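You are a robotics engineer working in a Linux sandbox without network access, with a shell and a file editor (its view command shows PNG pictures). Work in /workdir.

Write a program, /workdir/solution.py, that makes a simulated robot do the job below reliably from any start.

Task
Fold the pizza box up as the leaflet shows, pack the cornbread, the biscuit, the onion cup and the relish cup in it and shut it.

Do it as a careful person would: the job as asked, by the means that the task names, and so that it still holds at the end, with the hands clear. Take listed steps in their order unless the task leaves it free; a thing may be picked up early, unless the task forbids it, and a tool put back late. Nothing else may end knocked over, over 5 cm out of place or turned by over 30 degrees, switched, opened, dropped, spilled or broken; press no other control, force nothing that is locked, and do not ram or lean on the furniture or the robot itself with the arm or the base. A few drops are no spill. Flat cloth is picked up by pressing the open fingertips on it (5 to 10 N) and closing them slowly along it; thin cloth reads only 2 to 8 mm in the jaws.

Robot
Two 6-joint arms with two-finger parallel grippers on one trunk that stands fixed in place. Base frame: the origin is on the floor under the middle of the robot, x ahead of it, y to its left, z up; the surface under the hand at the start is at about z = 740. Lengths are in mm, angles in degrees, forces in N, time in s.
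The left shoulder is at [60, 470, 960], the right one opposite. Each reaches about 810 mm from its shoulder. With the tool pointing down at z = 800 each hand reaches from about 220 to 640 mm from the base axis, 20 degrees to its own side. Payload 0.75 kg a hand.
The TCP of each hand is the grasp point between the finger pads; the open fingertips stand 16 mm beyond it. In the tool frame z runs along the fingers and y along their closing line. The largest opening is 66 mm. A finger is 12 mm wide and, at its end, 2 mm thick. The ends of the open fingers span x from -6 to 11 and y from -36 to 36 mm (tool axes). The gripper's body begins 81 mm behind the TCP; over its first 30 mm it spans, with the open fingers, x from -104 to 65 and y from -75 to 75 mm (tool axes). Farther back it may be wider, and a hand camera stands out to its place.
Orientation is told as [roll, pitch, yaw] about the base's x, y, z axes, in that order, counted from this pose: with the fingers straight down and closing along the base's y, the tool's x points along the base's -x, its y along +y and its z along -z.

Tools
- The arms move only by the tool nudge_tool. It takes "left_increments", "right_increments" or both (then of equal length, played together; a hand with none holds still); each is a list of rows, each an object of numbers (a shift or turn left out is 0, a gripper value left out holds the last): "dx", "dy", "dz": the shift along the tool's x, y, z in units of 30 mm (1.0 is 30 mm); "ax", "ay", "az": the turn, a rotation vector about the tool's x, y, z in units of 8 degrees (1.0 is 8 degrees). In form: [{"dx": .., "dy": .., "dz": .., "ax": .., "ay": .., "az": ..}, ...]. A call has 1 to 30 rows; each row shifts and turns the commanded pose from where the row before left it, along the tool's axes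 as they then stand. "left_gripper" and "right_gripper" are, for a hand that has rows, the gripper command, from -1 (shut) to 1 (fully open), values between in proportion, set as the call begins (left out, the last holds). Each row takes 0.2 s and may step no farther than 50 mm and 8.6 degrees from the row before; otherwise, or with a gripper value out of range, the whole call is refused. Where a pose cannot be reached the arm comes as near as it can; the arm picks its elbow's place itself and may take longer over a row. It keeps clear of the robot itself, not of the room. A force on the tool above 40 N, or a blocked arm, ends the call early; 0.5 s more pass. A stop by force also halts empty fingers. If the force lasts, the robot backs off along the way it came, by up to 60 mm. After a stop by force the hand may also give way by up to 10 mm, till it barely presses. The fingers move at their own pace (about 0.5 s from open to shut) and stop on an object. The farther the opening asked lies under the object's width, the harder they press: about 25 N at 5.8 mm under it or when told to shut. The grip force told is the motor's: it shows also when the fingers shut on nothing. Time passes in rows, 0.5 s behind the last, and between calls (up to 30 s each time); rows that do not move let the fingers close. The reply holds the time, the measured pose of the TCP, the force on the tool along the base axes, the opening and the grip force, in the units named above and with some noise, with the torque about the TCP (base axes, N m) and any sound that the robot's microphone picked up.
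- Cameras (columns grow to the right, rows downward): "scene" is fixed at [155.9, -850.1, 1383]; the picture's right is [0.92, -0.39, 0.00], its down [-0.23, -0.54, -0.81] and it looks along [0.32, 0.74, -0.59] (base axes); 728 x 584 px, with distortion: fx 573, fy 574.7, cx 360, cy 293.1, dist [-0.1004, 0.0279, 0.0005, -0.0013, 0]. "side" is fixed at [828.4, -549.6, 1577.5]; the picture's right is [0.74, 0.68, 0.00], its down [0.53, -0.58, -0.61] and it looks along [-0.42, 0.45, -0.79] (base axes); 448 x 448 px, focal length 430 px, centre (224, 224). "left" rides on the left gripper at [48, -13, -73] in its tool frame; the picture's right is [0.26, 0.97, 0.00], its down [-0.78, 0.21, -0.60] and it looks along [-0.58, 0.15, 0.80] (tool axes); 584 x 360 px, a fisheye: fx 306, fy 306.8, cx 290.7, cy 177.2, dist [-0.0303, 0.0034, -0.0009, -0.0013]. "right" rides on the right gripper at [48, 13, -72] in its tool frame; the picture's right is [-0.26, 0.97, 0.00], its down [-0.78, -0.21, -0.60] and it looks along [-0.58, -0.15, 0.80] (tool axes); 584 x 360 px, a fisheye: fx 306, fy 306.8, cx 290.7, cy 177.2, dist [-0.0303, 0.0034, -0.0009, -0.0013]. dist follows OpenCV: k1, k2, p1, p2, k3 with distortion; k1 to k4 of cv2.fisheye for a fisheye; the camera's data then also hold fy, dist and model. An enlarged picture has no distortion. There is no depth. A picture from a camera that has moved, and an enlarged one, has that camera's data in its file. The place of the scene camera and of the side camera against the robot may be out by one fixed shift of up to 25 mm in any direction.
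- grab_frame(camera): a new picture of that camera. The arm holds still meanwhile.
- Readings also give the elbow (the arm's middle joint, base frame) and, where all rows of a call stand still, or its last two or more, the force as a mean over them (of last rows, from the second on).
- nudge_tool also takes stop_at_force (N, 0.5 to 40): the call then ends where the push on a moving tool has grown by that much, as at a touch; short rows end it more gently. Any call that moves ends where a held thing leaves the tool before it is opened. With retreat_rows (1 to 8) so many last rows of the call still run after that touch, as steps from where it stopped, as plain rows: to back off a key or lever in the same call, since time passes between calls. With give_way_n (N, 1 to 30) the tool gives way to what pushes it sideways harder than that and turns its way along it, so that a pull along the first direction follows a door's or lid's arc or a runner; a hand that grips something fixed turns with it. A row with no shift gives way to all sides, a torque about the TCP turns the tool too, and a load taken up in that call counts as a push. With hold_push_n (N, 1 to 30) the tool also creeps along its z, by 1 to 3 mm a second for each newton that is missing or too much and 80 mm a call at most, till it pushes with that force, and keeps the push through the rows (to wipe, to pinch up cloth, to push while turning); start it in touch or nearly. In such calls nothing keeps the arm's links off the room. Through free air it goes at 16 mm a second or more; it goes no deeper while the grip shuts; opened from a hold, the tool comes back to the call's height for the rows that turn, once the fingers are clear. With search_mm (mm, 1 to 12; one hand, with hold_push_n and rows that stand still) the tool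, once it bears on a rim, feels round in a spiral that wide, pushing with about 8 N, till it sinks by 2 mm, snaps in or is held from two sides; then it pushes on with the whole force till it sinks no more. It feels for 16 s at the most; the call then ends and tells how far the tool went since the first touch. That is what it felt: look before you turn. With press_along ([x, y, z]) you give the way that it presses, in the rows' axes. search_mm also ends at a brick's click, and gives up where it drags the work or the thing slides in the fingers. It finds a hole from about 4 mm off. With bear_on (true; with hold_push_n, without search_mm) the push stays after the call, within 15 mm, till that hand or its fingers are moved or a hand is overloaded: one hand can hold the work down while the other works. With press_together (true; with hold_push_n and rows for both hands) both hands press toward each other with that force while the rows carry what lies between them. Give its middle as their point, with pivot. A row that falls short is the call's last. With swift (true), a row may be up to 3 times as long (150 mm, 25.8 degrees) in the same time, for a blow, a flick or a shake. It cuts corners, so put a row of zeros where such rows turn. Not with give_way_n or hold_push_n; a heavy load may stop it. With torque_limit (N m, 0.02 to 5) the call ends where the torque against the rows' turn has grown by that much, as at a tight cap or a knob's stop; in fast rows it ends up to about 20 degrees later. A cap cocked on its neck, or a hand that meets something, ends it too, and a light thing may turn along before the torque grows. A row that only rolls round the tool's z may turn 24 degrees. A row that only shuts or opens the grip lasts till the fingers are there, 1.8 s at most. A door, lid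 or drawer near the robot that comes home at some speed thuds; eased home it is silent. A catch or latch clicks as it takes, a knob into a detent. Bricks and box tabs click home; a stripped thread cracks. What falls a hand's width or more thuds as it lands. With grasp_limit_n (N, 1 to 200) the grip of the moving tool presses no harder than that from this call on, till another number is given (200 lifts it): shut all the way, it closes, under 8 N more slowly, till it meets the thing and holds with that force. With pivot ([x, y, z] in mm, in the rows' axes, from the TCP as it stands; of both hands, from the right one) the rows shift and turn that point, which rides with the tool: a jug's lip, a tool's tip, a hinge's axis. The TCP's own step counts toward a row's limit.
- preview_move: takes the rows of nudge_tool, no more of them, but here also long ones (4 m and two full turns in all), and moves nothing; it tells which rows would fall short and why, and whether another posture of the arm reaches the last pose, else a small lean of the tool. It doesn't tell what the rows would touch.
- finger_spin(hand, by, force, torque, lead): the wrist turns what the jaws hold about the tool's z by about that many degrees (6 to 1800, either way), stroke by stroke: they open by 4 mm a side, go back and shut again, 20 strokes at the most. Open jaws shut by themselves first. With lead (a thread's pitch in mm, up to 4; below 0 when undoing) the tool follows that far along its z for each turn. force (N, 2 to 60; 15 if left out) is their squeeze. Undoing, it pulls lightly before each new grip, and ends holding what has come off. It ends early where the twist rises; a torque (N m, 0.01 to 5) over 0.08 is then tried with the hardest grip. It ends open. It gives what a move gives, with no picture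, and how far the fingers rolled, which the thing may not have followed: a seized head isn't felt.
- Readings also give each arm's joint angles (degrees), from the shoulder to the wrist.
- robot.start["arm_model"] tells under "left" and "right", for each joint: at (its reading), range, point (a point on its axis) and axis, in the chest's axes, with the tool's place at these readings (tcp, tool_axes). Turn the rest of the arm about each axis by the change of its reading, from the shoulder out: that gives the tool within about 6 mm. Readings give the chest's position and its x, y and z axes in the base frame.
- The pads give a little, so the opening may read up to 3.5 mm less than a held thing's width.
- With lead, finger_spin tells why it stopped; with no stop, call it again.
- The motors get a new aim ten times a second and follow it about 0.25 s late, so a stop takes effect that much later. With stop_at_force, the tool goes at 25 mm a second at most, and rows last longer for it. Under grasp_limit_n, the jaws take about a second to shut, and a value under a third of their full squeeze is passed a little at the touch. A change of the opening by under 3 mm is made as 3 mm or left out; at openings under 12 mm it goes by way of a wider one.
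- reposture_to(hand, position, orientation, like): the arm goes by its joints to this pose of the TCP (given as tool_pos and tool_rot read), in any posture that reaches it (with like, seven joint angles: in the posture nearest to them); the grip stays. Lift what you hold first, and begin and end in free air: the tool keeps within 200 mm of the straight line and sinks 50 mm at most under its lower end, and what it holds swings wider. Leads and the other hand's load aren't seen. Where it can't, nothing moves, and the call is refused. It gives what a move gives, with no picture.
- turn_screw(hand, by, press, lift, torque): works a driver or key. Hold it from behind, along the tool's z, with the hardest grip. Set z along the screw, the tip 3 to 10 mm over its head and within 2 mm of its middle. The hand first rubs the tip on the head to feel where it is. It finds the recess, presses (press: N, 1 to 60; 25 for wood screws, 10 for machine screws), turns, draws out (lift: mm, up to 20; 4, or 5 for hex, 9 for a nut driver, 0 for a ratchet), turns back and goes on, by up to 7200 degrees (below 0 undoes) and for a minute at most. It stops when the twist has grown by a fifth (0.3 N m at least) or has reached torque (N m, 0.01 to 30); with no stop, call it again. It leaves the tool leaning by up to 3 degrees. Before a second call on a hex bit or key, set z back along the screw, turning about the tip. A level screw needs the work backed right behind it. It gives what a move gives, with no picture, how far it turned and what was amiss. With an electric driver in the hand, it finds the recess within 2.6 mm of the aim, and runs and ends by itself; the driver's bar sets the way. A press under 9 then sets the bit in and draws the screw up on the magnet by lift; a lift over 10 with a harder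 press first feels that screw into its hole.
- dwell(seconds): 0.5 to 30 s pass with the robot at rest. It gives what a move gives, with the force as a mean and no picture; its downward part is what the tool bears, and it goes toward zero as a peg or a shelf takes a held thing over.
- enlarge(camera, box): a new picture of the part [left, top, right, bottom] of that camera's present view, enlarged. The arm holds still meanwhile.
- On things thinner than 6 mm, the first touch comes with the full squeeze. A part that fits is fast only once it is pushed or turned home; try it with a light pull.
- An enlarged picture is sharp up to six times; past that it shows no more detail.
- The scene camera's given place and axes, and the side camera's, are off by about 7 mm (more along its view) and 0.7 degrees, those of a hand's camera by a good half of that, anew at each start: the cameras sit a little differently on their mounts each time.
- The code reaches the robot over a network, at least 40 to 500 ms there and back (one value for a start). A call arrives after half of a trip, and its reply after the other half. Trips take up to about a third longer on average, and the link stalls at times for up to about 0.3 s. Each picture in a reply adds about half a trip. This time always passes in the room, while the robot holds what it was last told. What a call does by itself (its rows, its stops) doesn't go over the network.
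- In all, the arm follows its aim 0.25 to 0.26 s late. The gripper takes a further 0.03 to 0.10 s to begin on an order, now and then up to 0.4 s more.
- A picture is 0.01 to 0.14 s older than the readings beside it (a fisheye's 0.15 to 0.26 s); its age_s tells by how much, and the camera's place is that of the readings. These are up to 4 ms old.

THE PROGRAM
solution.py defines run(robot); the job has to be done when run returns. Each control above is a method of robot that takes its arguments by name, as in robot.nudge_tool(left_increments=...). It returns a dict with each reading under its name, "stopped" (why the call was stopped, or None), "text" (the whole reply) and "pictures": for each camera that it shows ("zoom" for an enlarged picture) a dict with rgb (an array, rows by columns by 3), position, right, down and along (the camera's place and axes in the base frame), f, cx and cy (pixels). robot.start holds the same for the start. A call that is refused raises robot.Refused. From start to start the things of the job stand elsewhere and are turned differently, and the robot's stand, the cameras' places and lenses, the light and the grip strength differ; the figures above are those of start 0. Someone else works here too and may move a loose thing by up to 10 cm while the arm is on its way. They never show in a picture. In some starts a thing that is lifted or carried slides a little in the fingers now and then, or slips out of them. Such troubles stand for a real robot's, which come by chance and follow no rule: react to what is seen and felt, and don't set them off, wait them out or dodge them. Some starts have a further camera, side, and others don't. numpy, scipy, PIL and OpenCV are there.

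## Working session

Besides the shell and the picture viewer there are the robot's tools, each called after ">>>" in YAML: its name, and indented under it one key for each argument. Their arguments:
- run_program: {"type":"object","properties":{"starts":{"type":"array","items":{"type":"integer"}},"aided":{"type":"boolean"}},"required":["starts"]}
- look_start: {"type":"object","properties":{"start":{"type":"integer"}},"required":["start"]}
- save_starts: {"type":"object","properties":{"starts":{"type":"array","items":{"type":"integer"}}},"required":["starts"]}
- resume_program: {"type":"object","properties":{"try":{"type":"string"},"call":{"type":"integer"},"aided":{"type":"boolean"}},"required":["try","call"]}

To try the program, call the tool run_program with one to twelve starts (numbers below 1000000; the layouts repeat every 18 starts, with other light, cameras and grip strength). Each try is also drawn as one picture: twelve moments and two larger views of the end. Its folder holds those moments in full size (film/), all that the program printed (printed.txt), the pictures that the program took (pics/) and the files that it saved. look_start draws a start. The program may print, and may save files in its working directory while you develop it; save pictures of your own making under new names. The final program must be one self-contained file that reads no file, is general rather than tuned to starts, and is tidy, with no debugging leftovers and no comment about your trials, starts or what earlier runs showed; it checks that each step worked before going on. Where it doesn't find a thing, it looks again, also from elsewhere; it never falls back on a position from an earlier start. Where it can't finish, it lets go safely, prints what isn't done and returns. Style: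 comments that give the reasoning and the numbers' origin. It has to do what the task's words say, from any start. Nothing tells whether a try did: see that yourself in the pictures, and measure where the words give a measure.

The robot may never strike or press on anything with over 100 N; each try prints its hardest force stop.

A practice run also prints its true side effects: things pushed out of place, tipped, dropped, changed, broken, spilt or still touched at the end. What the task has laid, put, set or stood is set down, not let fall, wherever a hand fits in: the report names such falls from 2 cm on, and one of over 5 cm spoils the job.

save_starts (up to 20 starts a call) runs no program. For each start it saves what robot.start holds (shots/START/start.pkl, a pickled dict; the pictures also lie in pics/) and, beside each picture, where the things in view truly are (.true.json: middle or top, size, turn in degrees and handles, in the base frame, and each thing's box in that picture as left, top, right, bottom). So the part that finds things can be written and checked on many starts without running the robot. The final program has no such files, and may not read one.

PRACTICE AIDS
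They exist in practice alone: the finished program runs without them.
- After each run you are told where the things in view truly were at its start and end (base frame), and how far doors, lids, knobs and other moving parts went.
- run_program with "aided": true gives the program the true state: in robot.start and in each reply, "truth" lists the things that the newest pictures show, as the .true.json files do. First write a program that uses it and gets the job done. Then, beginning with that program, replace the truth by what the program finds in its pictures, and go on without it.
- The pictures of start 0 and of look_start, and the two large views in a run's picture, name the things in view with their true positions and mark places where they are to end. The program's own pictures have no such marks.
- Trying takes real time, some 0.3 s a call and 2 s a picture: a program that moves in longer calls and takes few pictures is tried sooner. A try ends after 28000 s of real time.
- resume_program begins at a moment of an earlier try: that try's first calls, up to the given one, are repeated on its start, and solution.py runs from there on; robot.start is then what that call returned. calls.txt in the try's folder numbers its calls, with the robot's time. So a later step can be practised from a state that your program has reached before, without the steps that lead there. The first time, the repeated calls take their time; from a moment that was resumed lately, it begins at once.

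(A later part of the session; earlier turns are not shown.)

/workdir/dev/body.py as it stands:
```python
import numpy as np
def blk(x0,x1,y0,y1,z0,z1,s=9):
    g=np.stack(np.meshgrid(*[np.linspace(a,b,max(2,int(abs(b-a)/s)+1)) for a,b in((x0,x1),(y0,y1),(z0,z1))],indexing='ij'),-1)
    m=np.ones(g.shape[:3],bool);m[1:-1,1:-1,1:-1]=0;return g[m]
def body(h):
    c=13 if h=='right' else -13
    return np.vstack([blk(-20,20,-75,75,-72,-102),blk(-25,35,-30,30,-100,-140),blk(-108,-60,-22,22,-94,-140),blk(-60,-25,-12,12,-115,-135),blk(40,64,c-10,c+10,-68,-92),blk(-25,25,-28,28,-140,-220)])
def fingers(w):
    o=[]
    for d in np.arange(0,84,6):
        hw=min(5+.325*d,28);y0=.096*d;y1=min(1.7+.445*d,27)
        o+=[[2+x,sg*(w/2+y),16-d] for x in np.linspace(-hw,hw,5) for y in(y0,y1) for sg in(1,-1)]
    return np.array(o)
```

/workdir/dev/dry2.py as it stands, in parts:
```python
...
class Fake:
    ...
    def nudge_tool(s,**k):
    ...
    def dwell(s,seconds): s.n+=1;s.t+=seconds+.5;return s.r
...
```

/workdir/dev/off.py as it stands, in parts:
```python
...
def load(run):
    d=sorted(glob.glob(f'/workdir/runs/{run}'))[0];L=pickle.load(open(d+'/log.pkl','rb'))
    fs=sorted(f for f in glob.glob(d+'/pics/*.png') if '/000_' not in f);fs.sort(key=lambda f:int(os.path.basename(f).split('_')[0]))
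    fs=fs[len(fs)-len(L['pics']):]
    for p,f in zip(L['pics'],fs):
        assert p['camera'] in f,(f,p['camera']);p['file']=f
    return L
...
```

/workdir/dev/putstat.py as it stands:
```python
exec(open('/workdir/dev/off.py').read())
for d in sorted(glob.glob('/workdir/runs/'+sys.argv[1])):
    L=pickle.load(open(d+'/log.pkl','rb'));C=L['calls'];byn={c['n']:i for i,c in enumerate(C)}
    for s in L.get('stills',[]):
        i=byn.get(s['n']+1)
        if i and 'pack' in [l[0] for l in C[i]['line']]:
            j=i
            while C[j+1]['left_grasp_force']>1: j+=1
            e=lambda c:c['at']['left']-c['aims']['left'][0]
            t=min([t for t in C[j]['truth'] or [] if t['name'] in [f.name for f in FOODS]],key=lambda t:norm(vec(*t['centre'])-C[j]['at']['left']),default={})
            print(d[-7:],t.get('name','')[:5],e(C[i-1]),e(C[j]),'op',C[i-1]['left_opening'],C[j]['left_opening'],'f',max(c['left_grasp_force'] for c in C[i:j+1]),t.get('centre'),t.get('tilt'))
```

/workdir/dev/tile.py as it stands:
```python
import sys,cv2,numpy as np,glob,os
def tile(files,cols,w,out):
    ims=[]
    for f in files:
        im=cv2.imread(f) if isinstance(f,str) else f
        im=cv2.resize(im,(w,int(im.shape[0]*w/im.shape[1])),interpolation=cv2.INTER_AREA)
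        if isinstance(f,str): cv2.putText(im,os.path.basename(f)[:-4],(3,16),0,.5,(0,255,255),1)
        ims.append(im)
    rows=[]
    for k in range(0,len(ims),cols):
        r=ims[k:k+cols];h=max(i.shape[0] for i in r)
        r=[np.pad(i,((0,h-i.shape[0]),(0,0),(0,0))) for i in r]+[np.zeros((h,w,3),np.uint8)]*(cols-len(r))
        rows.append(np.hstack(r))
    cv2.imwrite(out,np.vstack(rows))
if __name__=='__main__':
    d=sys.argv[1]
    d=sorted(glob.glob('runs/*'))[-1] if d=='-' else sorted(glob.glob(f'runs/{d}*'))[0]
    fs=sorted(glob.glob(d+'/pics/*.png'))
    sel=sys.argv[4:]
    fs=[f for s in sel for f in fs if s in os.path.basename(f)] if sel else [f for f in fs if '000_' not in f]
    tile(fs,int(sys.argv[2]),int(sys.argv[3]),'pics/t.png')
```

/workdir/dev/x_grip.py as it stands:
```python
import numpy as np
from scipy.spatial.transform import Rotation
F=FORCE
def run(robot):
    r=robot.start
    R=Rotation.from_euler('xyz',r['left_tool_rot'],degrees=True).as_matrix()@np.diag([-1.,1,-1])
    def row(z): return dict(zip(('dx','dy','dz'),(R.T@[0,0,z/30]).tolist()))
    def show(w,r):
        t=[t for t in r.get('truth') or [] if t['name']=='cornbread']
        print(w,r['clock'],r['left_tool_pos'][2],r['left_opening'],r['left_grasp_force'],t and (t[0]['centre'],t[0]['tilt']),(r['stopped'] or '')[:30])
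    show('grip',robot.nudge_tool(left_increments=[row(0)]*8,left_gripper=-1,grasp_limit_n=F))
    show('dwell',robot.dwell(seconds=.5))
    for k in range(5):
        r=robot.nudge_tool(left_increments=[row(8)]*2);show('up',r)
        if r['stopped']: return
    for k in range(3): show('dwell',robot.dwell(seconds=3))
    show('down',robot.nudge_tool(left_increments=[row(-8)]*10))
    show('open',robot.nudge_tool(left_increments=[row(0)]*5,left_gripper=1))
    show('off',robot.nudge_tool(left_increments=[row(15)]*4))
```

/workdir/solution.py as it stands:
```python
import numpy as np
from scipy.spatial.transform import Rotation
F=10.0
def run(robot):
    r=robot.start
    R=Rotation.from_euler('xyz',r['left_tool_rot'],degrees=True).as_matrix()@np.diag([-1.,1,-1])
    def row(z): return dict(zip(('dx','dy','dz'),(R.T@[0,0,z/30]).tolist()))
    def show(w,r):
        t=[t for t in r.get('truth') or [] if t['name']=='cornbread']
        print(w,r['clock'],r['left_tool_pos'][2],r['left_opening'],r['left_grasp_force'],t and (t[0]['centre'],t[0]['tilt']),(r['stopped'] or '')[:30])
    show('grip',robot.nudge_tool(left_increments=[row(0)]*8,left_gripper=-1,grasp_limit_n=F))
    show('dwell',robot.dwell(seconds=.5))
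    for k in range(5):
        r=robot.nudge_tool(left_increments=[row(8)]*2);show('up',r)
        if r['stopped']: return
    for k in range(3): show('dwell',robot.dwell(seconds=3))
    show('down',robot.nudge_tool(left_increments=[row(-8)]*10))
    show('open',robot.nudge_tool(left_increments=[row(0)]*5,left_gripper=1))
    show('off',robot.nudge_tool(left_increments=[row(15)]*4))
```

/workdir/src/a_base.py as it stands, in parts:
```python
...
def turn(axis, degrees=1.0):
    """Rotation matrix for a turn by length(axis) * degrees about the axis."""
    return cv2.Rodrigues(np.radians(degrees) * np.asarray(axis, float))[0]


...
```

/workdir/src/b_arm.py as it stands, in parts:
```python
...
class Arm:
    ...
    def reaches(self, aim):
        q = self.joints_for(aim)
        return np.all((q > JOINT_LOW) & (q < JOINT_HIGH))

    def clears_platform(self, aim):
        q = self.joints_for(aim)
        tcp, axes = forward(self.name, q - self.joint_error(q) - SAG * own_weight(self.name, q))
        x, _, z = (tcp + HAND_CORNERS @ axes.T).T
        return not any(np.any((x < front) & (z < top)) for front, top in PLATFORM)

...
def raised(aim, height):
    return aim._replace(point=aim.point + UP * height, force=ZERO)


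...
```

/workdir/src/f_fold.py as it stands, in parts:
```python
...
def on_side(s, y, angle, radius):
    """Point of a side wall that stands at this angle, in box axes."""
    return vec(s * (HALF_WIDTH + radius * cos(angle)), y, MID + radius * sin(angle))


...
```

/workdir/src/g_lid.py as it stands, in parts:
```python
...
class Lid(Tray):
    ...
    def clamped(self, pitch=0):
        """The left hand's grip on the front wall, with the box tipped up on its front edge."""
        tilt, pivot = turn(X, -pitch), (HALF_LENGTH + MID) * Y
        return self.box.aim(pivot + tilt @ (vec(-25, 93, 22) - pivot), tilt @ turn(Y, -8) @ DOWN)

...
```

```bash
cd /workdir; sed 's/FORCE/200.0/' dev/x_grip.py > solution.py; python3 dev/putstat.py '064*' | awk '{print}' | cut -c1-150
```

```text
start18 cornb [ 1.9  1.3 -3.2] [ 1.5  1.4 -3.3] op 48.8 48.8 f 2.5 [343.0, -90.0, 772.0] 1
start18 biscu [ 1.3  2.  -1.4] [2.3 0.9 0.8] op 49.2 49.2 f 4.6 [411.0, -99.0, 769.0] 0
start18 onion [-1.8  0.3 -2.9] [-1.3 -0.  -5. ] op 47.2 45.2 f 2.4 [344.0, -34.0, 769.0] 0
start18 relis [-1.8  0.5 -2.1] [-2.7 -0.5 -2. ] op 46.0 46.0 f 3.2 [408.0, -32.0, 769.0] 0
start22 cornb [-0.3  1.  -2.5] [-0.5  1.3 -3. ] op 48.4 48.4 f 3.5 [349.0, -96.0, 769.0] 0
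start22 biscu [ 0.1 -1.1 -1.4] [-0.9 -1.6 -1.6] op 49.3 49.5 f 3.5 [416.0, -103.0, 768.0] 0
start22 onion [-1.9 -0.9 -0.3] [-1.8 -0.3 -0.5] op 46.2 46.2 f 2.6 [350.0, -30.0, 769.0] 0
start22 relis [-0.2  0.5 -3.4] [ 0.1 -0.8 -2.9] op 46.2 46.0 f 2.8 [418.0, -34.0, 769.0] 0
start23 cornb [-1.3  2.5 -0.3] [-1.6  3.2 -1.1] op 50.0 49.6 f 3.4 [349.0, -94.0, 771.0] 5
start23 biscu [-2.2  2.1 -0.7] [-1.4 -0.3  0.7] op 49.6 49.6 f 4.4 [416.0, -103.0, 771.0] 1
start23 onion [ 0.   2.8 -0.5] [ 0.5  4.  -1. ] op 46.4 46.4 f 4.3 [353.0, -29.0, 769.0] 0
start23 relis [-1.7  1.4 -0.9] [-1.7  1.7 -1.1] op 48.4 48.4 f 4.0 [417.0, -29.0, 769.0] 0
start24 cornb [-2.6  2.  -3. ] [-2.3 -0.1 -0.9] op 48.6 48.6 f 3.8 [341.0, -94.0, 773.0] 9
start24 biscu [-0.8  2.2 -4.1] [-1.5  0.6 -2.2] op 49.1 49.1 f 2.5 [408.0, -99.0, 769.0] 0
start24 onion [-4.   1.2 -3.9] [-2.3  3.1 -2.2] op 47.7 47.7 f 4.2 [343.0, -27.0, 769.0] 0
start24 relis [-3.2  1.9 -3. ] [-3.5  1.1 -3.2] op 46.5 46.5 f 3.5 [407.0, -27.0, 769.0] 0
start29 cornb [-1.8  0.1 -0.4] [-3.2  0.9 -1. ] op 48.2 48.2 f 4.2 [346.0, -90.0, 771.0] 0
start29 biscu [-1.8  0.5  0.1] [-1.7 -1.   0.1] op 49.7 49.7 f 4.2 [415.0, -91.0, 771.0] 0
start29 onion [-1.7 -0.3 -0.3] [-2.3  1.  -2.4] op 47.5 47.5 f 3.8 [348.0, -22.0, 769.0] 0
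start29 relis [-3.2 -1.  -1.2] [-3.4 -0.1 -1.5] op 46.8 46.8 f 4.0 [413.0, -24.0, 769.0] 0
start30 cornb [-2.8  1.6 -4.8] [-5.2  2.5 -6.1] op 50.1 49.1 f 1.6 [338.0, -91.0, 769.0] 0
start30 biscu [-3.3  1.5 -4.8] [-2.7  0.1 -1.9] op 49.3 49.3 f 3.3 [409.0, -100.0, 769.0] 0
start30 onion [-2.5  1.5 -4.6] [-3.2 -0.1 -1.6] op 47.8 47.8 f 4.9 [341.0, -27.0, 770.0] 3
start30 relis [-4.1 -0.1 -4.2] [-3.8 -0.2 -1.3] op 48.2 48.2 f 4.9 [407.0, -26.0, 769.0] 0
start31 cornb [-1.   0.5 -5.1] [-1.3  0.1 -4.5] op 48.8 48.8 f 2.8 [341.0, -87.0, 771.0] 0
start31 biscu [ 0.2  1.4 -4.8] [ 0.4  1.2 -4. ] op 48.8 48.8 f 4.9 [409.0, -90.0, 769.0] 0
start31 onion [-0.6  1.9 -4.3] [-0.   1.3 -4. ] op 48.4 48.4 f 3.5 [343.0, -18.0, 769.0] 0
start31 relis [-0.1  0.5 -3.5] [-0.8 -0.8 -6. ] op 48.0 47.6 f 3.6 [408.0, -24.0, 769.0] 0
start32 cornb [-1.5  1.5 -2.7] [-3.3  3.5 -3.8] op 48.6 49.0 f 3.1 [343.0, -87.0, 769.0] 0
start32 biscu [-0.7  3.8 -4.4] [ 0.2  2.1 -0.1] op 48.3 48.3 f 5.0 [413.0, -97.0, 769.0] 1
start32 onion [-1.6  1.7 -2.8] [-2.1  2.2 -0.4] op 48.3 48.3 f 4.4 [345.0, -22.0, 769.0] 0
start32 relis [-1.4  1.6 -3.1] [-2.   2.1 -0.8] op 48.3 48.3 f 3.9 [411.0, -25.0, 769.0] 0
start34 cornb [-1.3  0.  -3.1] [-1.9 -2.2  2.3] op 49.2 49.2 f 2.7 [342.0, -93.0, 769.0] 0
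start34 biscu [-3.7 -1.1 -1.2] [-3.1  1.2 -1.8] op 49.5 49.5 f 3.2 [409.0, -92.0, 768.0] 0
start34 onion [-2.3 -0.9 -2.4] [-1.8  2.6 -5.3] op 48.0 46.2 f 3.8 [343.0, -22.0, 770.0] 2
start34 relis [-2.9 -1.1 -0.3] [-2.  -0.1 -2.1] op 46.8 46.8 f 4.1 [409.0, -25.0, 769.0] 0
start35 cornb [-1.  -0.3 -3.3] [-2.5 -1.4 -0.2] op 49.0 49.0 f 2.7 [345.0, -98.0, 769.0] 0
start35 biscu [-2.9 -0.9 -3. ] [-2.7  1.2 -3.2] op 49.0 49.0 f 4.6 [413.0, -96.0, 768.0] 0
start35 onion [-2.2  0.6 -2.1] [-1.1  0.5 -1.1] op 47.1 44.6 f 3.6 [347.0, -36.0, 772.0] 0
start35 relis [-3.2 -1.3 -2.3] [-1.8  0.4 -3.5] op 47.7 46.8 f 1.9 [413.0, -29.0, 770.0] 2
```

>>> resume_program:
  try: "064_start35"
  call: 596
  aided: true

```text
start 35: the program ran to its end; ended at 1133 s after 13 calls; force stops 0; side effects: none; picture: runs/069_start35/film.png
truly, at the start (base frame, mm): pizza box middle [439.0, -195.0, 753.0], turned -180.0 degrees; cornbread middle [319.0, 116.0, 766.0], turned -88.0 degrees; pizza box inside top [439.0, -197.0, 755.0], turned -180.0 degrees; biscuit middle [399.0, 137.0, 775.0], turned 90.0 degrees; onion cup middle [483.0, 163.0, 770.0], turned 83.0 degrees; relish cup middle [550.0, 136.0, 773.0], turned 84.0 degrees; pizza box right front ear middle [321.0, -73.0, 753.0], turned to -0.0 degrees (shut 90.0, open 0.0); pizza box right side middle [321.0, -196.0, 753.0], turned to 0.0 degrees (shut 90.0, open 0.0); pizza box front wall middle [439.0, -72.0, 753.0], turned to -0.0 degrees (shut 90.0, open 0.0); pizza box wall top middle [438.0, -42.0, 753.0], turned to 0.0 degrees (shut 90.0, open 0.0); black packing board middle [440.0, -217.0, 746.0], turned -90.0 degrees; pizza box inner wall middle [438.0, -13.0, 753.0], turned to 0.0 degrees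 (shut 90.0, open 0.0); sheet pan middle [418.0, 188.0, 757.0], turned 79.0 degrees; pizza box right back ear middle [322.0, -318.0, 753.0], turned to 0.0 degrees (shut 90.0, open 0.0); pizza box back wall middle [440.0, -318.0, 753.0], turned to 0.0 degrees (shut 90.0, open 0.0); pizza box left front ear middle [557.0, -72.0, 753.0], turned to -0.0 degrees (shut 90.0, open 0.0)
truly, at the end (base frame, mm): pizza box middle [379.0, -59.0, 754.0], turned -179.0 degrees; cornbread middle [328.0, 110.0, 766.0], turned -87.0 degrees; pizza box inside top [379.0, -60.0, 755.0], turned -179.0 degrees; biscuit middle [399.0, 137.0, 775.0], turned 90.0 degrees; onion cup middle [482.0, 164.0, 770.0], turned 83.0 degrees; relish cup middle [547.0, 137.0, 773.0], turned 85.0 degrees; pizza box wall top middle [378.0, 35.0, 806.0], turned to 95.0 degrees (shut 90.0, open 0.0); pizza box front wall middle [378.0, 38.0, 780.0], turned to 89.5 degrees (shut 90.0, open 0.0); pizza box inner wall middle [378.0, 31.0, 780.0], turned to 84.2 degrees (shut 90.0, open 0.0); sheet pan middle [417.0, 188.0, 757.0], turned 79.0 degrees; pizza box lid flap middle [382.0, -299.0, 945.0], turned to 78.3 degrees (shut 90.0, open 0.0); pizza box right side middle [287.0, -60.0, 780.0], turned to 89.8 degrees (shut 90.0, open 0.0); pizza box left side middle [470.0, -57.0, 780.0], turned to 89.8 degrees (shut 90.0, open 0.0); pizza box lid middle [381.0, -255.0, 858.0], turned to 11.3 degrees (shut 90.0, open 0.0); pizza box right lid wing middle [296.0, -242.0, 874.0], turned to 96.3 degrees (shut 90.0, open 0.0); pizza box right back ear middle [318.0, -153.0, 780.0], turned to 88.8 degrees (shut 90.0, open 0.0)
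truly, parts that move: pizza box right front ear turns from 90 (shut) to 0 (open) degrees: -0 at the start, -0 to -0 on the way, -0 at the end; pizza box right side turns from 90 (shut) to 0 (open) degrees: 0 at the start, 0 to 89.8 on the way, 89.8 at the end; pizza box front wall turns from 90 (shut) to 0 (open) degrees: -0 at the start, -0 to 89.5 on the way, 89.5 at the end; pizza box wall top turns from 90 (shut) to 0 (open) degrees: 0 at the start, 0 to 95 on the way, 95 at the end; pizza box inner wall turns from 90 (shut) to 0 (open) degrees: 0 at the start, 0 to 84.2 on the way, 84.2 at the end; pizza box right back ear turns from 90 (shut) to 0 (open) degrees: 0 at the start, 0 to 88.8 on the way, 88.8 at the end; pizza box back wall turns from 90 (shut) to 0 (open) degrees: 0 at the start, 0 to 0 on the way, 0 at the end; pizza box left front ear turns from 90 (shut) to 0 (open) degrees: -0 at the start, -0 to -0 on the way, -0 at the end
grip 1109.4 786.0 43.4 20.7 ([321.0, 116.0, 767.0], 0) 
dwell 1110.5 786.3 43.4 21.3 ([322.0, 116.0, 767.0], 0) 
up 1111.6 800.2 43.4 21.4 ([321.0, 117.0, 781.0], 0) 
up 1112.6 815.4 43.4 21.5 ([321.0, 118.0, 796.0], 0) 
up 1113.7 831.7 43.4 21.0 ([321.0, 118.0, 812.0], 0) 
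up 1114.7 847.4 43.4 21.0 ([322.0, 119.0, 828.0], 0) 
up 1115.7 863.2 43.4 21.5 ([322.0, 119.0, 844.0], 0) 
dwell 1119.4 864.3 43.4 21.3 ([322.0, 119.0, 845.0], 0) 
dwell 1123.0 865.5 43.4 21.2 ([323.0, 118.0, 846.0], 0) 
dwell 1126.6 866.4 43.4 21.7 ([323.0, 118.0, 847.0], 0) 
down 1129.3 798.3 43.4 21.0 ([328.0, 110.0, 779.0], 2) 
open 1131.1 797.9 66.0 0.1 ([328.0, 110.0, 766.0], 0) 
off 1132.5 844.1 66.0 0.1 ([328.0, 110.0, 766.0], 0)
```

```bash
cd /workdir; cat > dev/x_grip2.py <<'E'
import numpy as np
def run(robot):
    z=[{}]
    def g(F,rows=8,**k):
        r=robot.nudge_tool(left_increments=[{'dx':0}]*rows,grasp_limit_n=F,**k)
        a=[robot.dwell(seconds=.5) for _ in range(3)]
        print(F,k,r['left_opening'],r['left_grasp_force'],[(x['left_opening'],x['left_grasp_force']) for x in a])
    def o(): robot.nudge_tool(left_increments=[{'dx':0}]*4,left_gripper=1)
    for k in range(4): g(3.5,left_gripper=-1);o()
    g(3.5,left_gripper=-1)
    for F in (4,4.5,5,5.5): g(F,2,left_gripper=-1)
    o()
    for F in (5,7,10,200):
        g(F,left_gripper=-1);o();g(3.5,left_gripper=-1);o()
E
cp dev/x_grip2.py solution.py
```

```text
(no output)
```

>>> resume_program:
  try: "064_start35"
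  call: 596

```text
start 35: the program ran to its end; ended at 1234 s after 81 calls; force stops 0; side effects: none; picture: runs/070_start35/film.png
truly, at the start (base frame, mm): pizza box middle [439.0, -195.0, 753.0], turned -180.0 degrees; cornbread middle [319.0, 116.0, 766.0], turned -88.0 degrees; pizza box inside top [439.0, -197.0, 755.0], turned -180.0 degrees; biscuit middle [399.0, 137.0, 775.0], turned 90.0 degrees; onion cup middle [483.0, 163.0, 770.0], turned 83.0 degrees; relish cup middle [550.0, 136.0, 773.0], turned 84.0 degrees; pizza box right front ear middle [321.0, -73.0, 753.0], turned to -0.0 degrees (shut 90.0, open 0.0); pizza box right side middle [321.0, -196.0, 753.0], turned to 0.0 degrees (shut 90.0, open 0.0); pizza box front wall middle [439.0, -72.0, 753.0], turned to -0.0 degrees (shut 90.0, open 0.0); pizza box wall top middle [438.0, -42.0, 753.0], turned to 0.0 degrees (shut 90.0, open 0.0); black packing board middle [440.0, -217.0, 746.0], turned -90.0 degrees; pizza box inner wall middle [438.0, -13.0, 753.0], turned to 0.0 degrees (shut 90.0, open 0.0); sheet pan middle [418.0, 188.0, 757.0], turned 79.0 degrees; pizza box right back ear middle [322.0, -318.0, 753.0], turned to 0.0 degrees (shut 90.0, open 0.0); pizza box back wall middle [440.0, -318.0, 753.0], turned to 0.0 degrees (shut 90.0, open 0.0); pizza box left front ear middle [557.0, -72.0, 753.0], turned to -0.0 degrees (shut 90.0, open 0.0)
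truly, at the end (base frame, mm): pizza box middle [379.0, -59.0, 754.0], turned -179.0 degrees; cornbread middle [326.0, 116.0, 766.0], turned -87.0 degrees; pizza box inside top [379.0, -60.0, 755.0], turned -179.0 degrees; biscuit middle [399.0, 137.0, 775.0], turned 90.0 degrees; onion cup middle [482.0, 164.0, 770.0], turned 83.0 degrees; relish cup middle [547.0, 137.0, 773.0], turned 85.0 degrees; pizza box front wall middle [378.0, 38.0, 780.0], turned to 89.5 degrees (shut 90.0, open 0.0); pizza box wall top middle [378.0, 35.0, 806.0], turned to 94.9 degrees (shut 90.0, open 0.0); pizza box inner wall middle [378.0, 31.0, 780.0], turned to 84.3 degrees (shut 90.0, open 0.0); sheet pan middle [417.0, 189.0, 757.0], turned 79.0 degrees; pizza box right side middle [287.0, -60.0, 780.0], turned to 89.8 degrees (shut 90.0, open 0.0); pizza box lid flap middle [382.0, -299.0, 945.0], turned to 78.3 degrees (shut 90.0, open 0.0); pizza box left side middle [470.0, -57.0, 780.0], turned to 89.8 degrees (shut 90.0, open 0.0); pizza box lid middle [381.0, -255.0, 858.0], turned to 11.3 degrees (shut 90.0, open 0.0); pizza box right back ear middle [318.0, -153.0, 780.0], turned to 88.8 degrees (shut 90.0, open 0.0); pizza box right lid wing middle [296.0, -242.0, 874.0], turned to 96.3 degrees (shut 90.0, open 0.0)
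truly, parts that move: pizza box right front ear turns from 90 (shut) to 0 (open) degrees: -0 at the start, -0 to -0 on the way, -0 at the end; pizza box right side turns from 90 (shut) to 0 (open) degrees: 0 at the start, 0 to 89.8 on the way, 89.8 at the end; pizza box front wall turns from 90 (shut) to 0 (open) degrees: -0 at the start, -0 to 89.5 on the way, 89.5 at the end; pizza box wall top turns from 90 (shut) to 0 (open) degrees: 0 at the start, 0 to 95 on the way, 94.9 at the end; pizza box inner wall turns from 90 (shut) to 0 (open) degrees: 0 at the start, 0 to 84.3 on the way, 84.3 at the end; pizza box right back ear turns from 90 (shut) to 0 (open) degrees: 0 at the start, 0 to 88.8 on the way, 88.8 at the end; pizza box back wall turns from 90 (shut) to 0 (open) degrees: 0 at the start, 0 to 0 on the way, 0 at the end; pizza box left front ear turns from 90 (shut) to 0 (open) degrees: -0 at the start, -0 to -0 on the way, -0 at the end
3.5 {'left_gripper': -1} 49.0 1.8 [(49.0, 2.2), (49.0, 2.2), (49.0, 2.0)]
3.5 {'left_gripper': -1} 48.4 4.0 [(48.4, 3.6), (48.4, 3.8), (48.4, 3.7)]
3.5 {'left_gripper': -1} 49.0 2.1 [(49.0, 2.4), (49.0, 2.7), (49.0, 2.1)]
3.5 {'left_gripper': -1} 48.4 3.4 [(48.4, 2.9), (48.4, 3.1), (48.4, 3.4)]
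3.5 {'left_gripper': -1} 49.0 2.1 [(49.0, 2.5), (49.0, 2.3), (49.0, 2.7)]
4 {'left_gripper': -1} 48.4 3.9 [(48.4, 3.4), (48.4, 4.0), (48.4, 3.9)]
4.5 {'left_gripper': -1} 48.4 3.6 [(48.4, 4.1), (48.4, 3.4), (48.4, 4.0)]
5 {'left_gripper': -1} 48.4 3.8 [(48.4, 3.7), (48.4, 4.0), (48.4, 3.4)]
5.5 {'left_gripper': -1} 48.4 3.6 [(48.4, 4.0), (48.4, 3.9), (48.4, 4.2)]
5 {'left_gripper': -1} 48.0 4.5 [(48.0, 4.8), (48.0, 3.9), (48.0, 4.7)]
3.5 {'left_gripper': -1} 49.0 1.7 [(49.0, 1.8), (49.0, 1.9), (49.0, 1.9)]
7 {'left_gripper': -1} 48.0 4.5 [(48.0, 4.4), (48.0, 4.5), (48.0, 4.1)]
3.5 {'left_gripper': -1} 49.0 2.0 [(49.0, 1.9), (49.0, 2.9), (49.0, 2.4)]
10 {'left_gripper': -1} 47.1 8.5 [(47.1, 8.8), (47.1, 8.8), (47.1, 8.6)]
3.5 {'left_gripper': -1} 48.4 3.7 [(48.4, 4.2), (48.4, 3.6), (48.4, 3.8)]
200 {'left_gripper': -1} 43.1 21.7 [(43.1, 21.9), (43.1, 21.7), (43.1, 21.3)]
3.5 {'left_gripper': -1} 46.2 2.5 [(46.2, 2.3), (46.2, 2.9), (46.2, 2.4)]
```

```bash
cd /workdir; cat src/g_lid.py; cat dev/dry2.py; cat dev/sub.py
```

```text
def on_lid(x, back, lid, radius, off):
    """Point `off` the lid's outer face, for the angles of back wall and lid."""
    links = (WALL, back), (radius, back + lid), (MID + off, back + lid - 90)
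    return vec(x, -HALF_LENGTH, MID) + sum(size * vec(0, -cos(a), sin(a)) for size, a in links)


class Lid(Tray):
    """Folds the lid and shuts it."""

    def clamped(self, pitch=0):
        """The left hand's grip on the front wall, with the box tipped up on its front edge."""
        tilt, pivot = turn(X, -pitch), (HALF_LENGTH + MID) * Y
        return self.box.aim(pivot + tilt @ (vec(-25, 93, 22) - pivot), tilt @ turn(Y, -8) @ DOWN)

    def clamp(self):
        self.left.travel(self.box.aim((-35, 93, 85), turn(Y, -10) @ DOWN), 50)
        self.left.move(self.clamped(), step=10)
        self.check_still(self.left)
        self.left.jaws(0)
        self.check_grip(self.left, "the front wall", layers=2)

    def bend_lid_flaps(self):
        """Tip the box up, so that the lid stands free, and bend its flaps in the air."""
        left, right, laid = self.left, self.right, self.box
        self.clamp()
        arc = [self.clamped(pitch) for pitch in np.linspace(-1, 36, 13)]
        try:
            left.move(*arc[1:])
            left.press(-UP * 10)
            # The box lags 3 degrees behind the hand, and the lid sags 3 more.
            self.box = Box(laid.values)
            self.box.values[3], self.box["back wall"] = -33, laid["back wall"] - 5
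            self.box.origin[:] += laid.at(0, 98, 0) - self.box.at(0, 98, 0)
            right.travel(right.lean(laid.aim((-150, -280, 380), DOWN), X))
            self.look(hands=["right"], lifted=True)
            for name in LID_FLAPS:
                if laid[name] < 60:
                    laid[name] = self.bend_lid_flap(name)
            right.travel(laid.aim((0, -420, 330), ACROSS["right"]), OPEN)
        finally:
            self.box = laid
            left.move(*(aim._replace(force=-UP * 3) for aim in arc[::-1]))

    def bend_lid_flap(self, name):
        """Pinch a flap and swing it about its crease; gives the angle that it will keep."""
        right, panel = self.right, PANELS[PANEL_INDEX[name]]
        lid_axes, lid_shift = (part[PANEL_INDEX["lid"]] for part in self.box.placed())
        s = panel.outward[0]
        # A wing is taken slantwise from the lid's end, so that the hand passes the other.
        hinge, aside, radius, slant, most = (
            (vec(s * WING_HINGE, -291, MID), -Y, 26, 27 - 4 * s, 128) if s else
            (panel.hinge + UP * MID, X, 22, 90, 135))

        def at(angle, flip, back=0, over=0):
            way = panel.outward * cos(angle) + UP * sin(angle)
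            face = UP * cos(angle) - panel.outward * sin(angle)
            behind = way * sin(slant) + aside * cos(slant)
            return Aim(lid_shift + lid_axes @ (hinge + way * radius + behind * back + UP * over),
                       lid_axes @ tool_axes(-behind, flip * face))

        flip = min((1, -1), key=lambda f: max(abs(right.joints_for(at(a, f))[5])
                                              for a in range(0, most, 10)))
        first = self.box[name]
        right.travel(at(first, flip, 55, 50), OPEN)
        right.move(at(first, flip, 55))
        right.move(at(first, flip), step=10)
        right.jaws(0)
        try:
            self.check_grip(right, "the " + name)
            right.move(*(at(a, flip) for a in steps(first, most, 25)))
            self.rig.wait(SETTING_TIME)
            first = KEPT * most
            right.move(*(at(a, flip) for a in steps(most, first, 9)))
        finally:
            right.jaws(40)
            ways_out = [at(first, flip, back, back / 2) for back in (90, 75, 60, 45)]
            right.move(next(filter(right.reaches, ways_out), ways_out[-1]))
        return first

    def overbend_wing(self, s):
        """A wing only finds its way into the box if it keeps 90 degrees.  One fingertip
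        holds the lid down while the other finger folds the wing almost flat onto it."""
        right, name = self.right, SIDE_NAME[s] + " wing"

        def at(opening, tilt, push):
            return self.box.aim((s * (WING_HINGE - 42), -250, CARD + 2),
                                turn(Y, -s * tilt) @ turn(X, -12) @ ACROSS["right"],
                                finger(ACROSS["right"], -s * X, opening), -UP * push)

        def run(stages):
            for start, end in zip(stages, stages[1:]):
                self.rig.play({right: [at(end[0], *rest) for _, *rest in steps(start, end, 4)]},
                              {right: end[0]})

        stages = [(OPEN, 0, 9), (OPEN, 10, 9), (58, 22, 9), (50, 34, 9), (42, 44, 9),
                  (34, 48, 10), (26, 48, 11), (20, 48, 12), (15, 48, 13)]
        self.clamp()
        self.left.press(-UP * 8)
        right.travel(raised(at(*stages[0]), 85), OPEN)
        right.move(raised(at(*stages[0]), 6), step=10)
        right.move(at(OPEN, 0, 0), at(*stages[0]), step=2)
        run(stages)
        self.rig.wait(SETTING_TIME)
        run(stages[::-2])
        self.left.let_go()
        self.box[name] = 93

    def behind_lid(self, back, lid, slope, radius):
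        """The right fingertips on the lid's outer face, pointing `slope` under the level."""
        point = on_lid(32, back, lid, radius, 5 * abs(cos(back + lid - slope)))
        return self.box.aim(point, turn(X, 90 - slope) @ ACROSS["right"])

    def push_lid(self, *stages):
        for start, end in zip(stages, stages[1:]):
            self.right.move(*(self.behind_lid(*stage) for stage in steps(start, end, 9)))

    def leave_lid(self, stage):
        """Where the right hand waits, clear of the lid, in line with this stage."""
        aim = self.behind_lid(*stage)
        return aim._replace(point=aim.point - aim.axes[:, 2] * (235 - stage[3]))

    def slide_by_front(self, x, y):
        self.clamp()
        self.box.values[[0, 1, 5]] = x, y, 0
        self.left.move(self.clamped(), step=8)

    def tuck_back_ears(self):
        """An ear that sticks out over the back wall's crease would jam that wall, so the
        shut fingers push each of them some 20 degrees past square with their flank."""
        def at(s, y, z):
            return self.box.aim((s * 46, y, z), turn(X, 20) @ ACROSS["right"])

        self.right.travel(at(FAR, -128, 90), 0)
        for s in (FAR, NEAR):
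            self.right.move(at(s, -128, 22), step=10)
            self.right.move(at(s, -85, 22), at(s, -85, 22), at(s, -128, 22), step=5)
        self.right.move(at(NEAR, -128, 110))

    def crease_back(self):
        """Break in the two creases of the back wall while the empty box can be clamped.
        The lid then stays up far enough for the right hand to get behind it."""
        left, right, under = self.left, self.right, (21, 0, 13, 125)
        self.clamp()
        self.tuck_back_ears()
        arc = [self.clamped(pitch)._replace(force=-UP * 10) for pitch in np.linspace(0, 24, 9)]
        right.travel(raised(self.leave_lid(under), 45), OPEN)
        right.move(self.leave_lid(under))
        left.move(*arc)
        right.move(self.behind_lid(*under))
        left.move(*arc[::-1])
        stages = [(48, 0, 13, 125), (85, 7, 40, 125), (91, 28, 50, 125)]
        self.push_lid(under, stages[0])
        # By now the back wall stands at 38 degrees, or at 20 if an ear jams it.  Going on
        # would then bend the lid's crease so far that the wings would foul the ears.
        self.box = self.eyes.scan_lid(self.glance("right"), self.box)
        if self.box["back wall"] > 27 or not self.wary:
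            self.push_lid(*stages)
            self.rig.wait(SETTING_TIME)
            self.push_lid(*stages[:0:-1], (48, 0, 13, 150))
            self.box["back wall"], self.box["lid"] = 39, 12
        self.push_lid((48, 0, 13, 150), (28, 0, 13, 165))
        right.move(self.leave_lid((28, 0, 13, 165)))
        left.let_go()
        left.lift(70)
        self.press_tabs_home()  # all the clamping lets the inner wall ride up a little

    def sink_flap(self):
        """Lower the lid till the fingertips on it are 84 mm high: the flap's edge is then
        a centimetre under the front wall's top.  Tells whether it got there."""
        for lid in range(74, 87, 2):
            self.right.move(self.behind_lid(90, lid, 60, 125), step=2)
            if self.right.where()[2] < self.box.origin[2] + 84:
                return True
        return False

    def shut_lid(self):
        """The right hand swings the lid over; the left keeps the box from sliding away
        and then shoehorns the lid's flap in behind the front wall."""
        left, right, box = self.left, self.right, self.box

        def fingers(x, y, z):
            return box.aim((x, y, z), turn(X, -35) @ ACROSS["left"], vec(-3, 0, 16))

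        under = min(28, box["back wall"] - 8), 0, 13, 165
        left.travel(fingers(-10, 120, 80), OPEN)
        left.move(fingers(-10, 108, 45), step=10)
        self.check_still(left)
        left.move(fingers(-10, 98, 45), step=3)
        right.travel(self.leave_lid(under), OPEN)
        right.move(self.behind_lid(*under))
        self.push_lid(under, (48, 0, 13, 160), (85, 7, 40, 145), (91, 28, 50, 135),
                      (90, 45, 55, 130), (90, 70, 60, 125))
        left.move(fingers(-32, 104, 45), fingers(-32, 104, 66), step=6)
        for depth in (79, 75, 72):
            left.move(fingers(-32, depth, 66), step=4)
            if self.sink_flap():
                break
            left.move(fingers(-32, 112, 66), step=6)
            right.move(self.behind_lid(90, 64, 60, 125), self.behind_lid(90, 70, 60, 125), step=5)
        left.move(fingers(-32, 160, 90))
        right.move(self.behind_lid(90, 90, 60, 125), step=3)
        right.press(-UP * 10)
        self.rig.wait(SETTING_TIME + 1)
        box["back wall"], box["lid"], box["lid flap"] = 90, 91, 88
"""kinematic dry run of src: python3 dev/dry2.py layout [edge]"""
exec(open('/workdir/dev/off.py').read())
import traceback
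from body import body,fingers
from scipy.spatial import cKDTree
BODY={h:body(h) for h in SHOULDER}
class Fake:
    class Refused(Exception): pass
    def __init__(s,n):
        s.start=pickle.load(open(f'/workdir/shots/{n}/start.pkl','rb'));s.r=dict(s.start);s.c={};s.q={};s.n=0;s.rows=0;s.t=0;s.last=None
    def nudge_tool(s,**k):
        s.n+=1;s.r=dict(s.r);msg={}
        for h in SHOULDER:
            if h+'_gripper' in k: s.r[h+'_opening']=max(6,33*(k[h+'_gripper']+1))
            if h+'_gripper' in k and k.get('grasp_limit_n',200)<50 and k[h+'_gripper']<0: s.r[h+'_opening']=49
        N=max(len(k.get(h+'_increments',[])) for h in SHOULDER);s.t+=N*.2+1
        for i in range(N):
            Q={}
            for h in SHOULDER:
                if h+'_increments' in k:
                    row=k[h+'_increments'][i];p,R=s.c[h];d=30*vec(*[row[a] for a in('dx','dy','dz')]);w=8*vec(*[row[a] for a in('ax','ay','az')])
                    if norm(d)>48.9 or norm(w)>8.49: msg['STEP '+h]=i
                    s.c[h]=(p+R@d,R@turn(w))
                q=inverse(h,*s.c[h]);D=np.degrees(q)
                if D[1]>80 or D[2]<8 or D[4]>125 or D[4]<5 or abs(D[5])>174 or abs(D[3])>174: msg['LIMIT '+h]=D.round().astype(int).tolist()
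                s.q[h]=np.clip(s.q.get(h,q),q-FRICTION_LAG,q+FRICTION_LAG);p,R=forward(h,s.q[h]+SAG*own_weight(h,q));s.r[h+'_tool_pos']=list(p);s.r[h+'_tool_rot']=list(Rotation.from_matrix(R@np.diag([-1.,1,-1])).as_euler('xyz',degrees=True))
                Q[h]=p+np.vstack([BODY[h],fingers(s.r[h+'_opening'])])@R.T
                if ((Q[h][:,0]<183)&(Q[h][:,2]<834)|(Q[h][:,0]<163)&(Q[h][:,2]<880)).any(): msg['PLATFORM '+h]=i
                if norm(J.rig.arms[h].aim.force)==0 and 'travel' in [f.name for f in traceback.extract_stack()] and h+'_increments' in k:
                    P=J.box.points(*DENSE);d=cKDTree(P).query(Q[h])[0].min()
                    if d<15: msg['BOX '+h]=min(round(d),msg.get('BOX '+h,99))
            d=cKDTree(Q['left']).query(Q['right'],distance_upper_bound=30)[0].min()
            if d<15: msg['CLOSE']=min(round(d),msg.get('CLOSE',99))
        at=[(f.name,f.lineno) for f in traceback.extract_stack() if hasattr(Job,f.name) and f.name!='do']
        if msg and (at,list(msg))!=s.last: print('  ',s.n,at,msg)
        s.last=(at,list(msg));return s.r
    def reposture_to(s,**k): s.n+=1;return s.r
    def dwell(s,seconds): s.n+=1;s.t+=seconds+.5;return s.r
iy,ix=np.nonzero(BLANK_CHART[::12,::12]>=0);DENSE=BLANK_CHART[::12,::12][iy,ix],np.c_[ix*6-200,iy*6-400,0*ix+1.5]
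Job.look=lambda s,*a,**k:None
def cal(self):
    for arm in (self.right,self.left): self.stand_back(arm,400)
    for arm in (self.left,self.right):
        for *place,spin,ay,ax in CALIBRATION_POSES[arm.name]: arm.travel(arm.lean(Aim(WORK_MIDDLE+place,turn(Y,ay)@turn(UP,spin)@DOWN),X,ax))
        self.stand_back(arm,400)
    self.box.values[:2]=T['pizza box']['centre'][:2];self.board_edge=vec(0,self.box.values[0]-170)
Job.calibrate=cal;Job.wait_until=lambda *a:None
if os.path.exists('/workdir/dev/dryfood.py'): exec(open('/workdir/dev/dryfood.py').read())
TRIES=1
for n in sys.argv[1:]:
    T=truth(n);F=Fake(n);J=Job(F);F.c={h:a.sent for h,a in J.rig.arms.items()};J.rig.clicks=2;print('layout',n)
    for step in J.plan():
        try: J.do(step)
        except StepFailed as e: print('FAIL',step.name,e)
    print('calls',F.n,'time',round(F.t))
def sub(p,*pairs):
    s=open(p).read()
    for a,b in zip(pairs[::2],pairs[1::2]):
        if isinstance(a,tuple):
            i=s.index(a[0]);j=s.index(a[1],i) if a[1] else len(s);s=s[:i]+b+s[j:]
        else:
            assert a in s,a;s=s.replace(a,b)
    open(p,'w').write(s)
```

```bash
cd /workdir && cat dev/off.py | head -20; cat > dev/reachmap.py <<'E'
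exec(open('/workdir/dev/off.py').read())
class F:
    start=pickle.load(open('/workdir/shots/4/start.pkl','rb'))
J=Job(F);l,r=J.left,J.right
for yaw in (-15,0,15):
  print('yaw',yaw)
  for x in range(280,500,25):
    row=''
    for y in range(-300,60,25):
        J.box.values[[0,1,5]]=x,y,yaw;b=J.box
        ok=lambda arm,*aims:all(arm.reaches(a) and arm.clears_platform(a) for a in aims)
        c=ok(l,b.aim((-35, 93, 85), turn(Y, -10) @ DOWN),J.clamped())
        s=''
        for sd in (NEAR,FAR):
            g=b.aim(on_side(sd,15,80,31),turn(Y,10*sd)@ACROSS['right']);s+='nf'[sd==FAR] if ok(r,g,raised(g,70)) else '.'
        row+=' '+('L' if c else '.')+s
    print(x,row)
print('   ',*['%4d'%y for y in range(-300,60,25)],sep='')
E
python3 dev/reachmap.py
```

```text
"""offline helpers"""
import sys,glob,pickle,json,os,time
sys.path.insert(0,'/workdir/dev')
for f in sorted(glob.glob('/workdir/src/*.py')): exec(compile(open(f).read(),f,'exec'))
from tile import tile
np.set_printoptions(precision=1,suppress=True,linewidth=200)
class Still:
    def __init__(s,start): s.start=start
    def grab_frame(s,camera): return s.start
def truth(n):
    T={}
    for f in glob.glob(f'/workdir/shots/{n}/pics/*.true.json'):
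        for t in json.load(open(f))['things']: T[t['name']]=t
    return T
def overlay(v,box,z=2,crop=True):
    im=cv2.resize(np.uint8(v.picture['rgb'][...,::-1]*(.6+.4*v.clear[...,None])),None,fx=z,fy=z,interpolation=cv2.INTER_CUBIC)
    c=v.contour(box);P=(v.project(c.points)+.5)*z-.5
    for p,o in zip(P,c.outline): cv2.circle(im,tuple(np.int32(p*16)),24,(0,255,0) if o else (255,0,255),-1,cv2.LINE_AA,4)
    if crop and len(P)>5:
        m=(P.min(0)+P.max(0))/2;h=max(np.ptp(P[:,0])/2,np.ptp(P[:,1])/1.4)+25
yaw -15
280  ..f ..f ..f ..f ..f L.f L.f L.f L.f L.f L.f L.f L.f L.. L..
305  ..f ..f ..f ..f ..f L.f L.f L.f L.f L.f L.f L.f L.. L.. L..
330  ..f ..f ..f ..f ..f L.f L.f L.f L.f L.f L.f L.. L.. L.. L..
355  .nf .nf .nf .nf .nf .nf Lnf Lnf Lnf Lnf Ln. Ln. Ln. Ln. L..
380  .nf .nf .nf .nf .nf .nf Lnf Lnf Lnf Ln. Ln. Ln. Ln. Ln. L..
405  .nf .nf .nf .nf .nf .nf .nf Lnf Ln. Ln. Ln. Ln. Ln. L.. L..
430  .nf .nf .nf .nf .nf .nf .n. .n. Ln. Ln. Ln. Ln. Ln. L.. L..
455  .nf .nf .nf .nf .n. .n. .n. .n. Ln. Ln. Ln. Ln. L.. L.. L..
480  .nf .nf .n. .n. .n. .n. .n. .n. .n. Ln. Ln. Ln. L.. L.. L..
yaw 0
280  ..f ..f ..f ..f ..f L.f L.f L.f L.f L.f L.f L.f L.. L.. L..
305  ..f ..f ..f ..f ..f L.f L.f L.f L.f L.f L.f L.. L.. L.. L..
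330  ..f ..f ..f ..f ..f L.f L.f L.f L.f L.f L.. L.. L.. L.. L..
355  ..f ..f ..f ..f ..f ..f L.f L.f L.f L.. L.. L.. L.. L.. L..
380  .nf .nf .nf .nf .nf .nf Lnf Lnf Ln. Ln. Ln. Ln. Ln. Ln. Ln.
405  .nf .nf .nf .nf .nf .nf .n. Ln. Ln. Ln. Ln. Ln. Ln. Ln. Ln.
430  .nf .nf .nf .nf .nf .n. .n. Ln. Ln. Ln. Ln. Ln. Ln. Ln. L..
455  .nf .nf .nf .n. .n. .n. .n. .n. Ln. Ln. Ln. Ln. Ln. Ln. L..
480  .nf .n. .n. .n. .n. .n. .n. .n. .n. Ln. Ln. Ln. Ln. L.. L..
yaw 15
280  ..f ..f ..f ..f ..f ..f ..f ..f ..f ..f ..f ... ... ... ...
305  ..f ..f ..f ..f ..f ..f L.f L.f L.f L.f L.. L.. L.. L.. L..
330  ..f ..f ..f ..f ..f ..f L.f L.f L.f L.. L.. L.. L.. L.. L..
355  ..f ..f ..f ..f ..f ..f L.f L.f L.. L.. L.. L.. L.. L.. L..
380  .nf .nf .nf .nf .nf .nf .nf Ln. Ln. Ln. Ln. Ln. Ln. Ln. Ln.
405  .nf .nf .nf .nf .nf .nf .n. Ln. Ln. Ln. Ln. Ln. Ln. Ln. Ln.
430  .nf .nf .nf .nf .n. .n. .n. .n. Ln. Ln. Ln. Ln. Ln. Ln. Ln.
455  .nf .nf .n. .n. .n. .n. .n. .n. Ln. Ln. Ln. Ln. Ln. Ln. Ln.
480  .n. .n. .n. .n. .n. .n. .n. .n. .n. Ln. Ln. Ln. Ln. Ln. Ln.
   -300-275-250-225-200-175-150-125-100 -75 -50 -25   0  25  50
```

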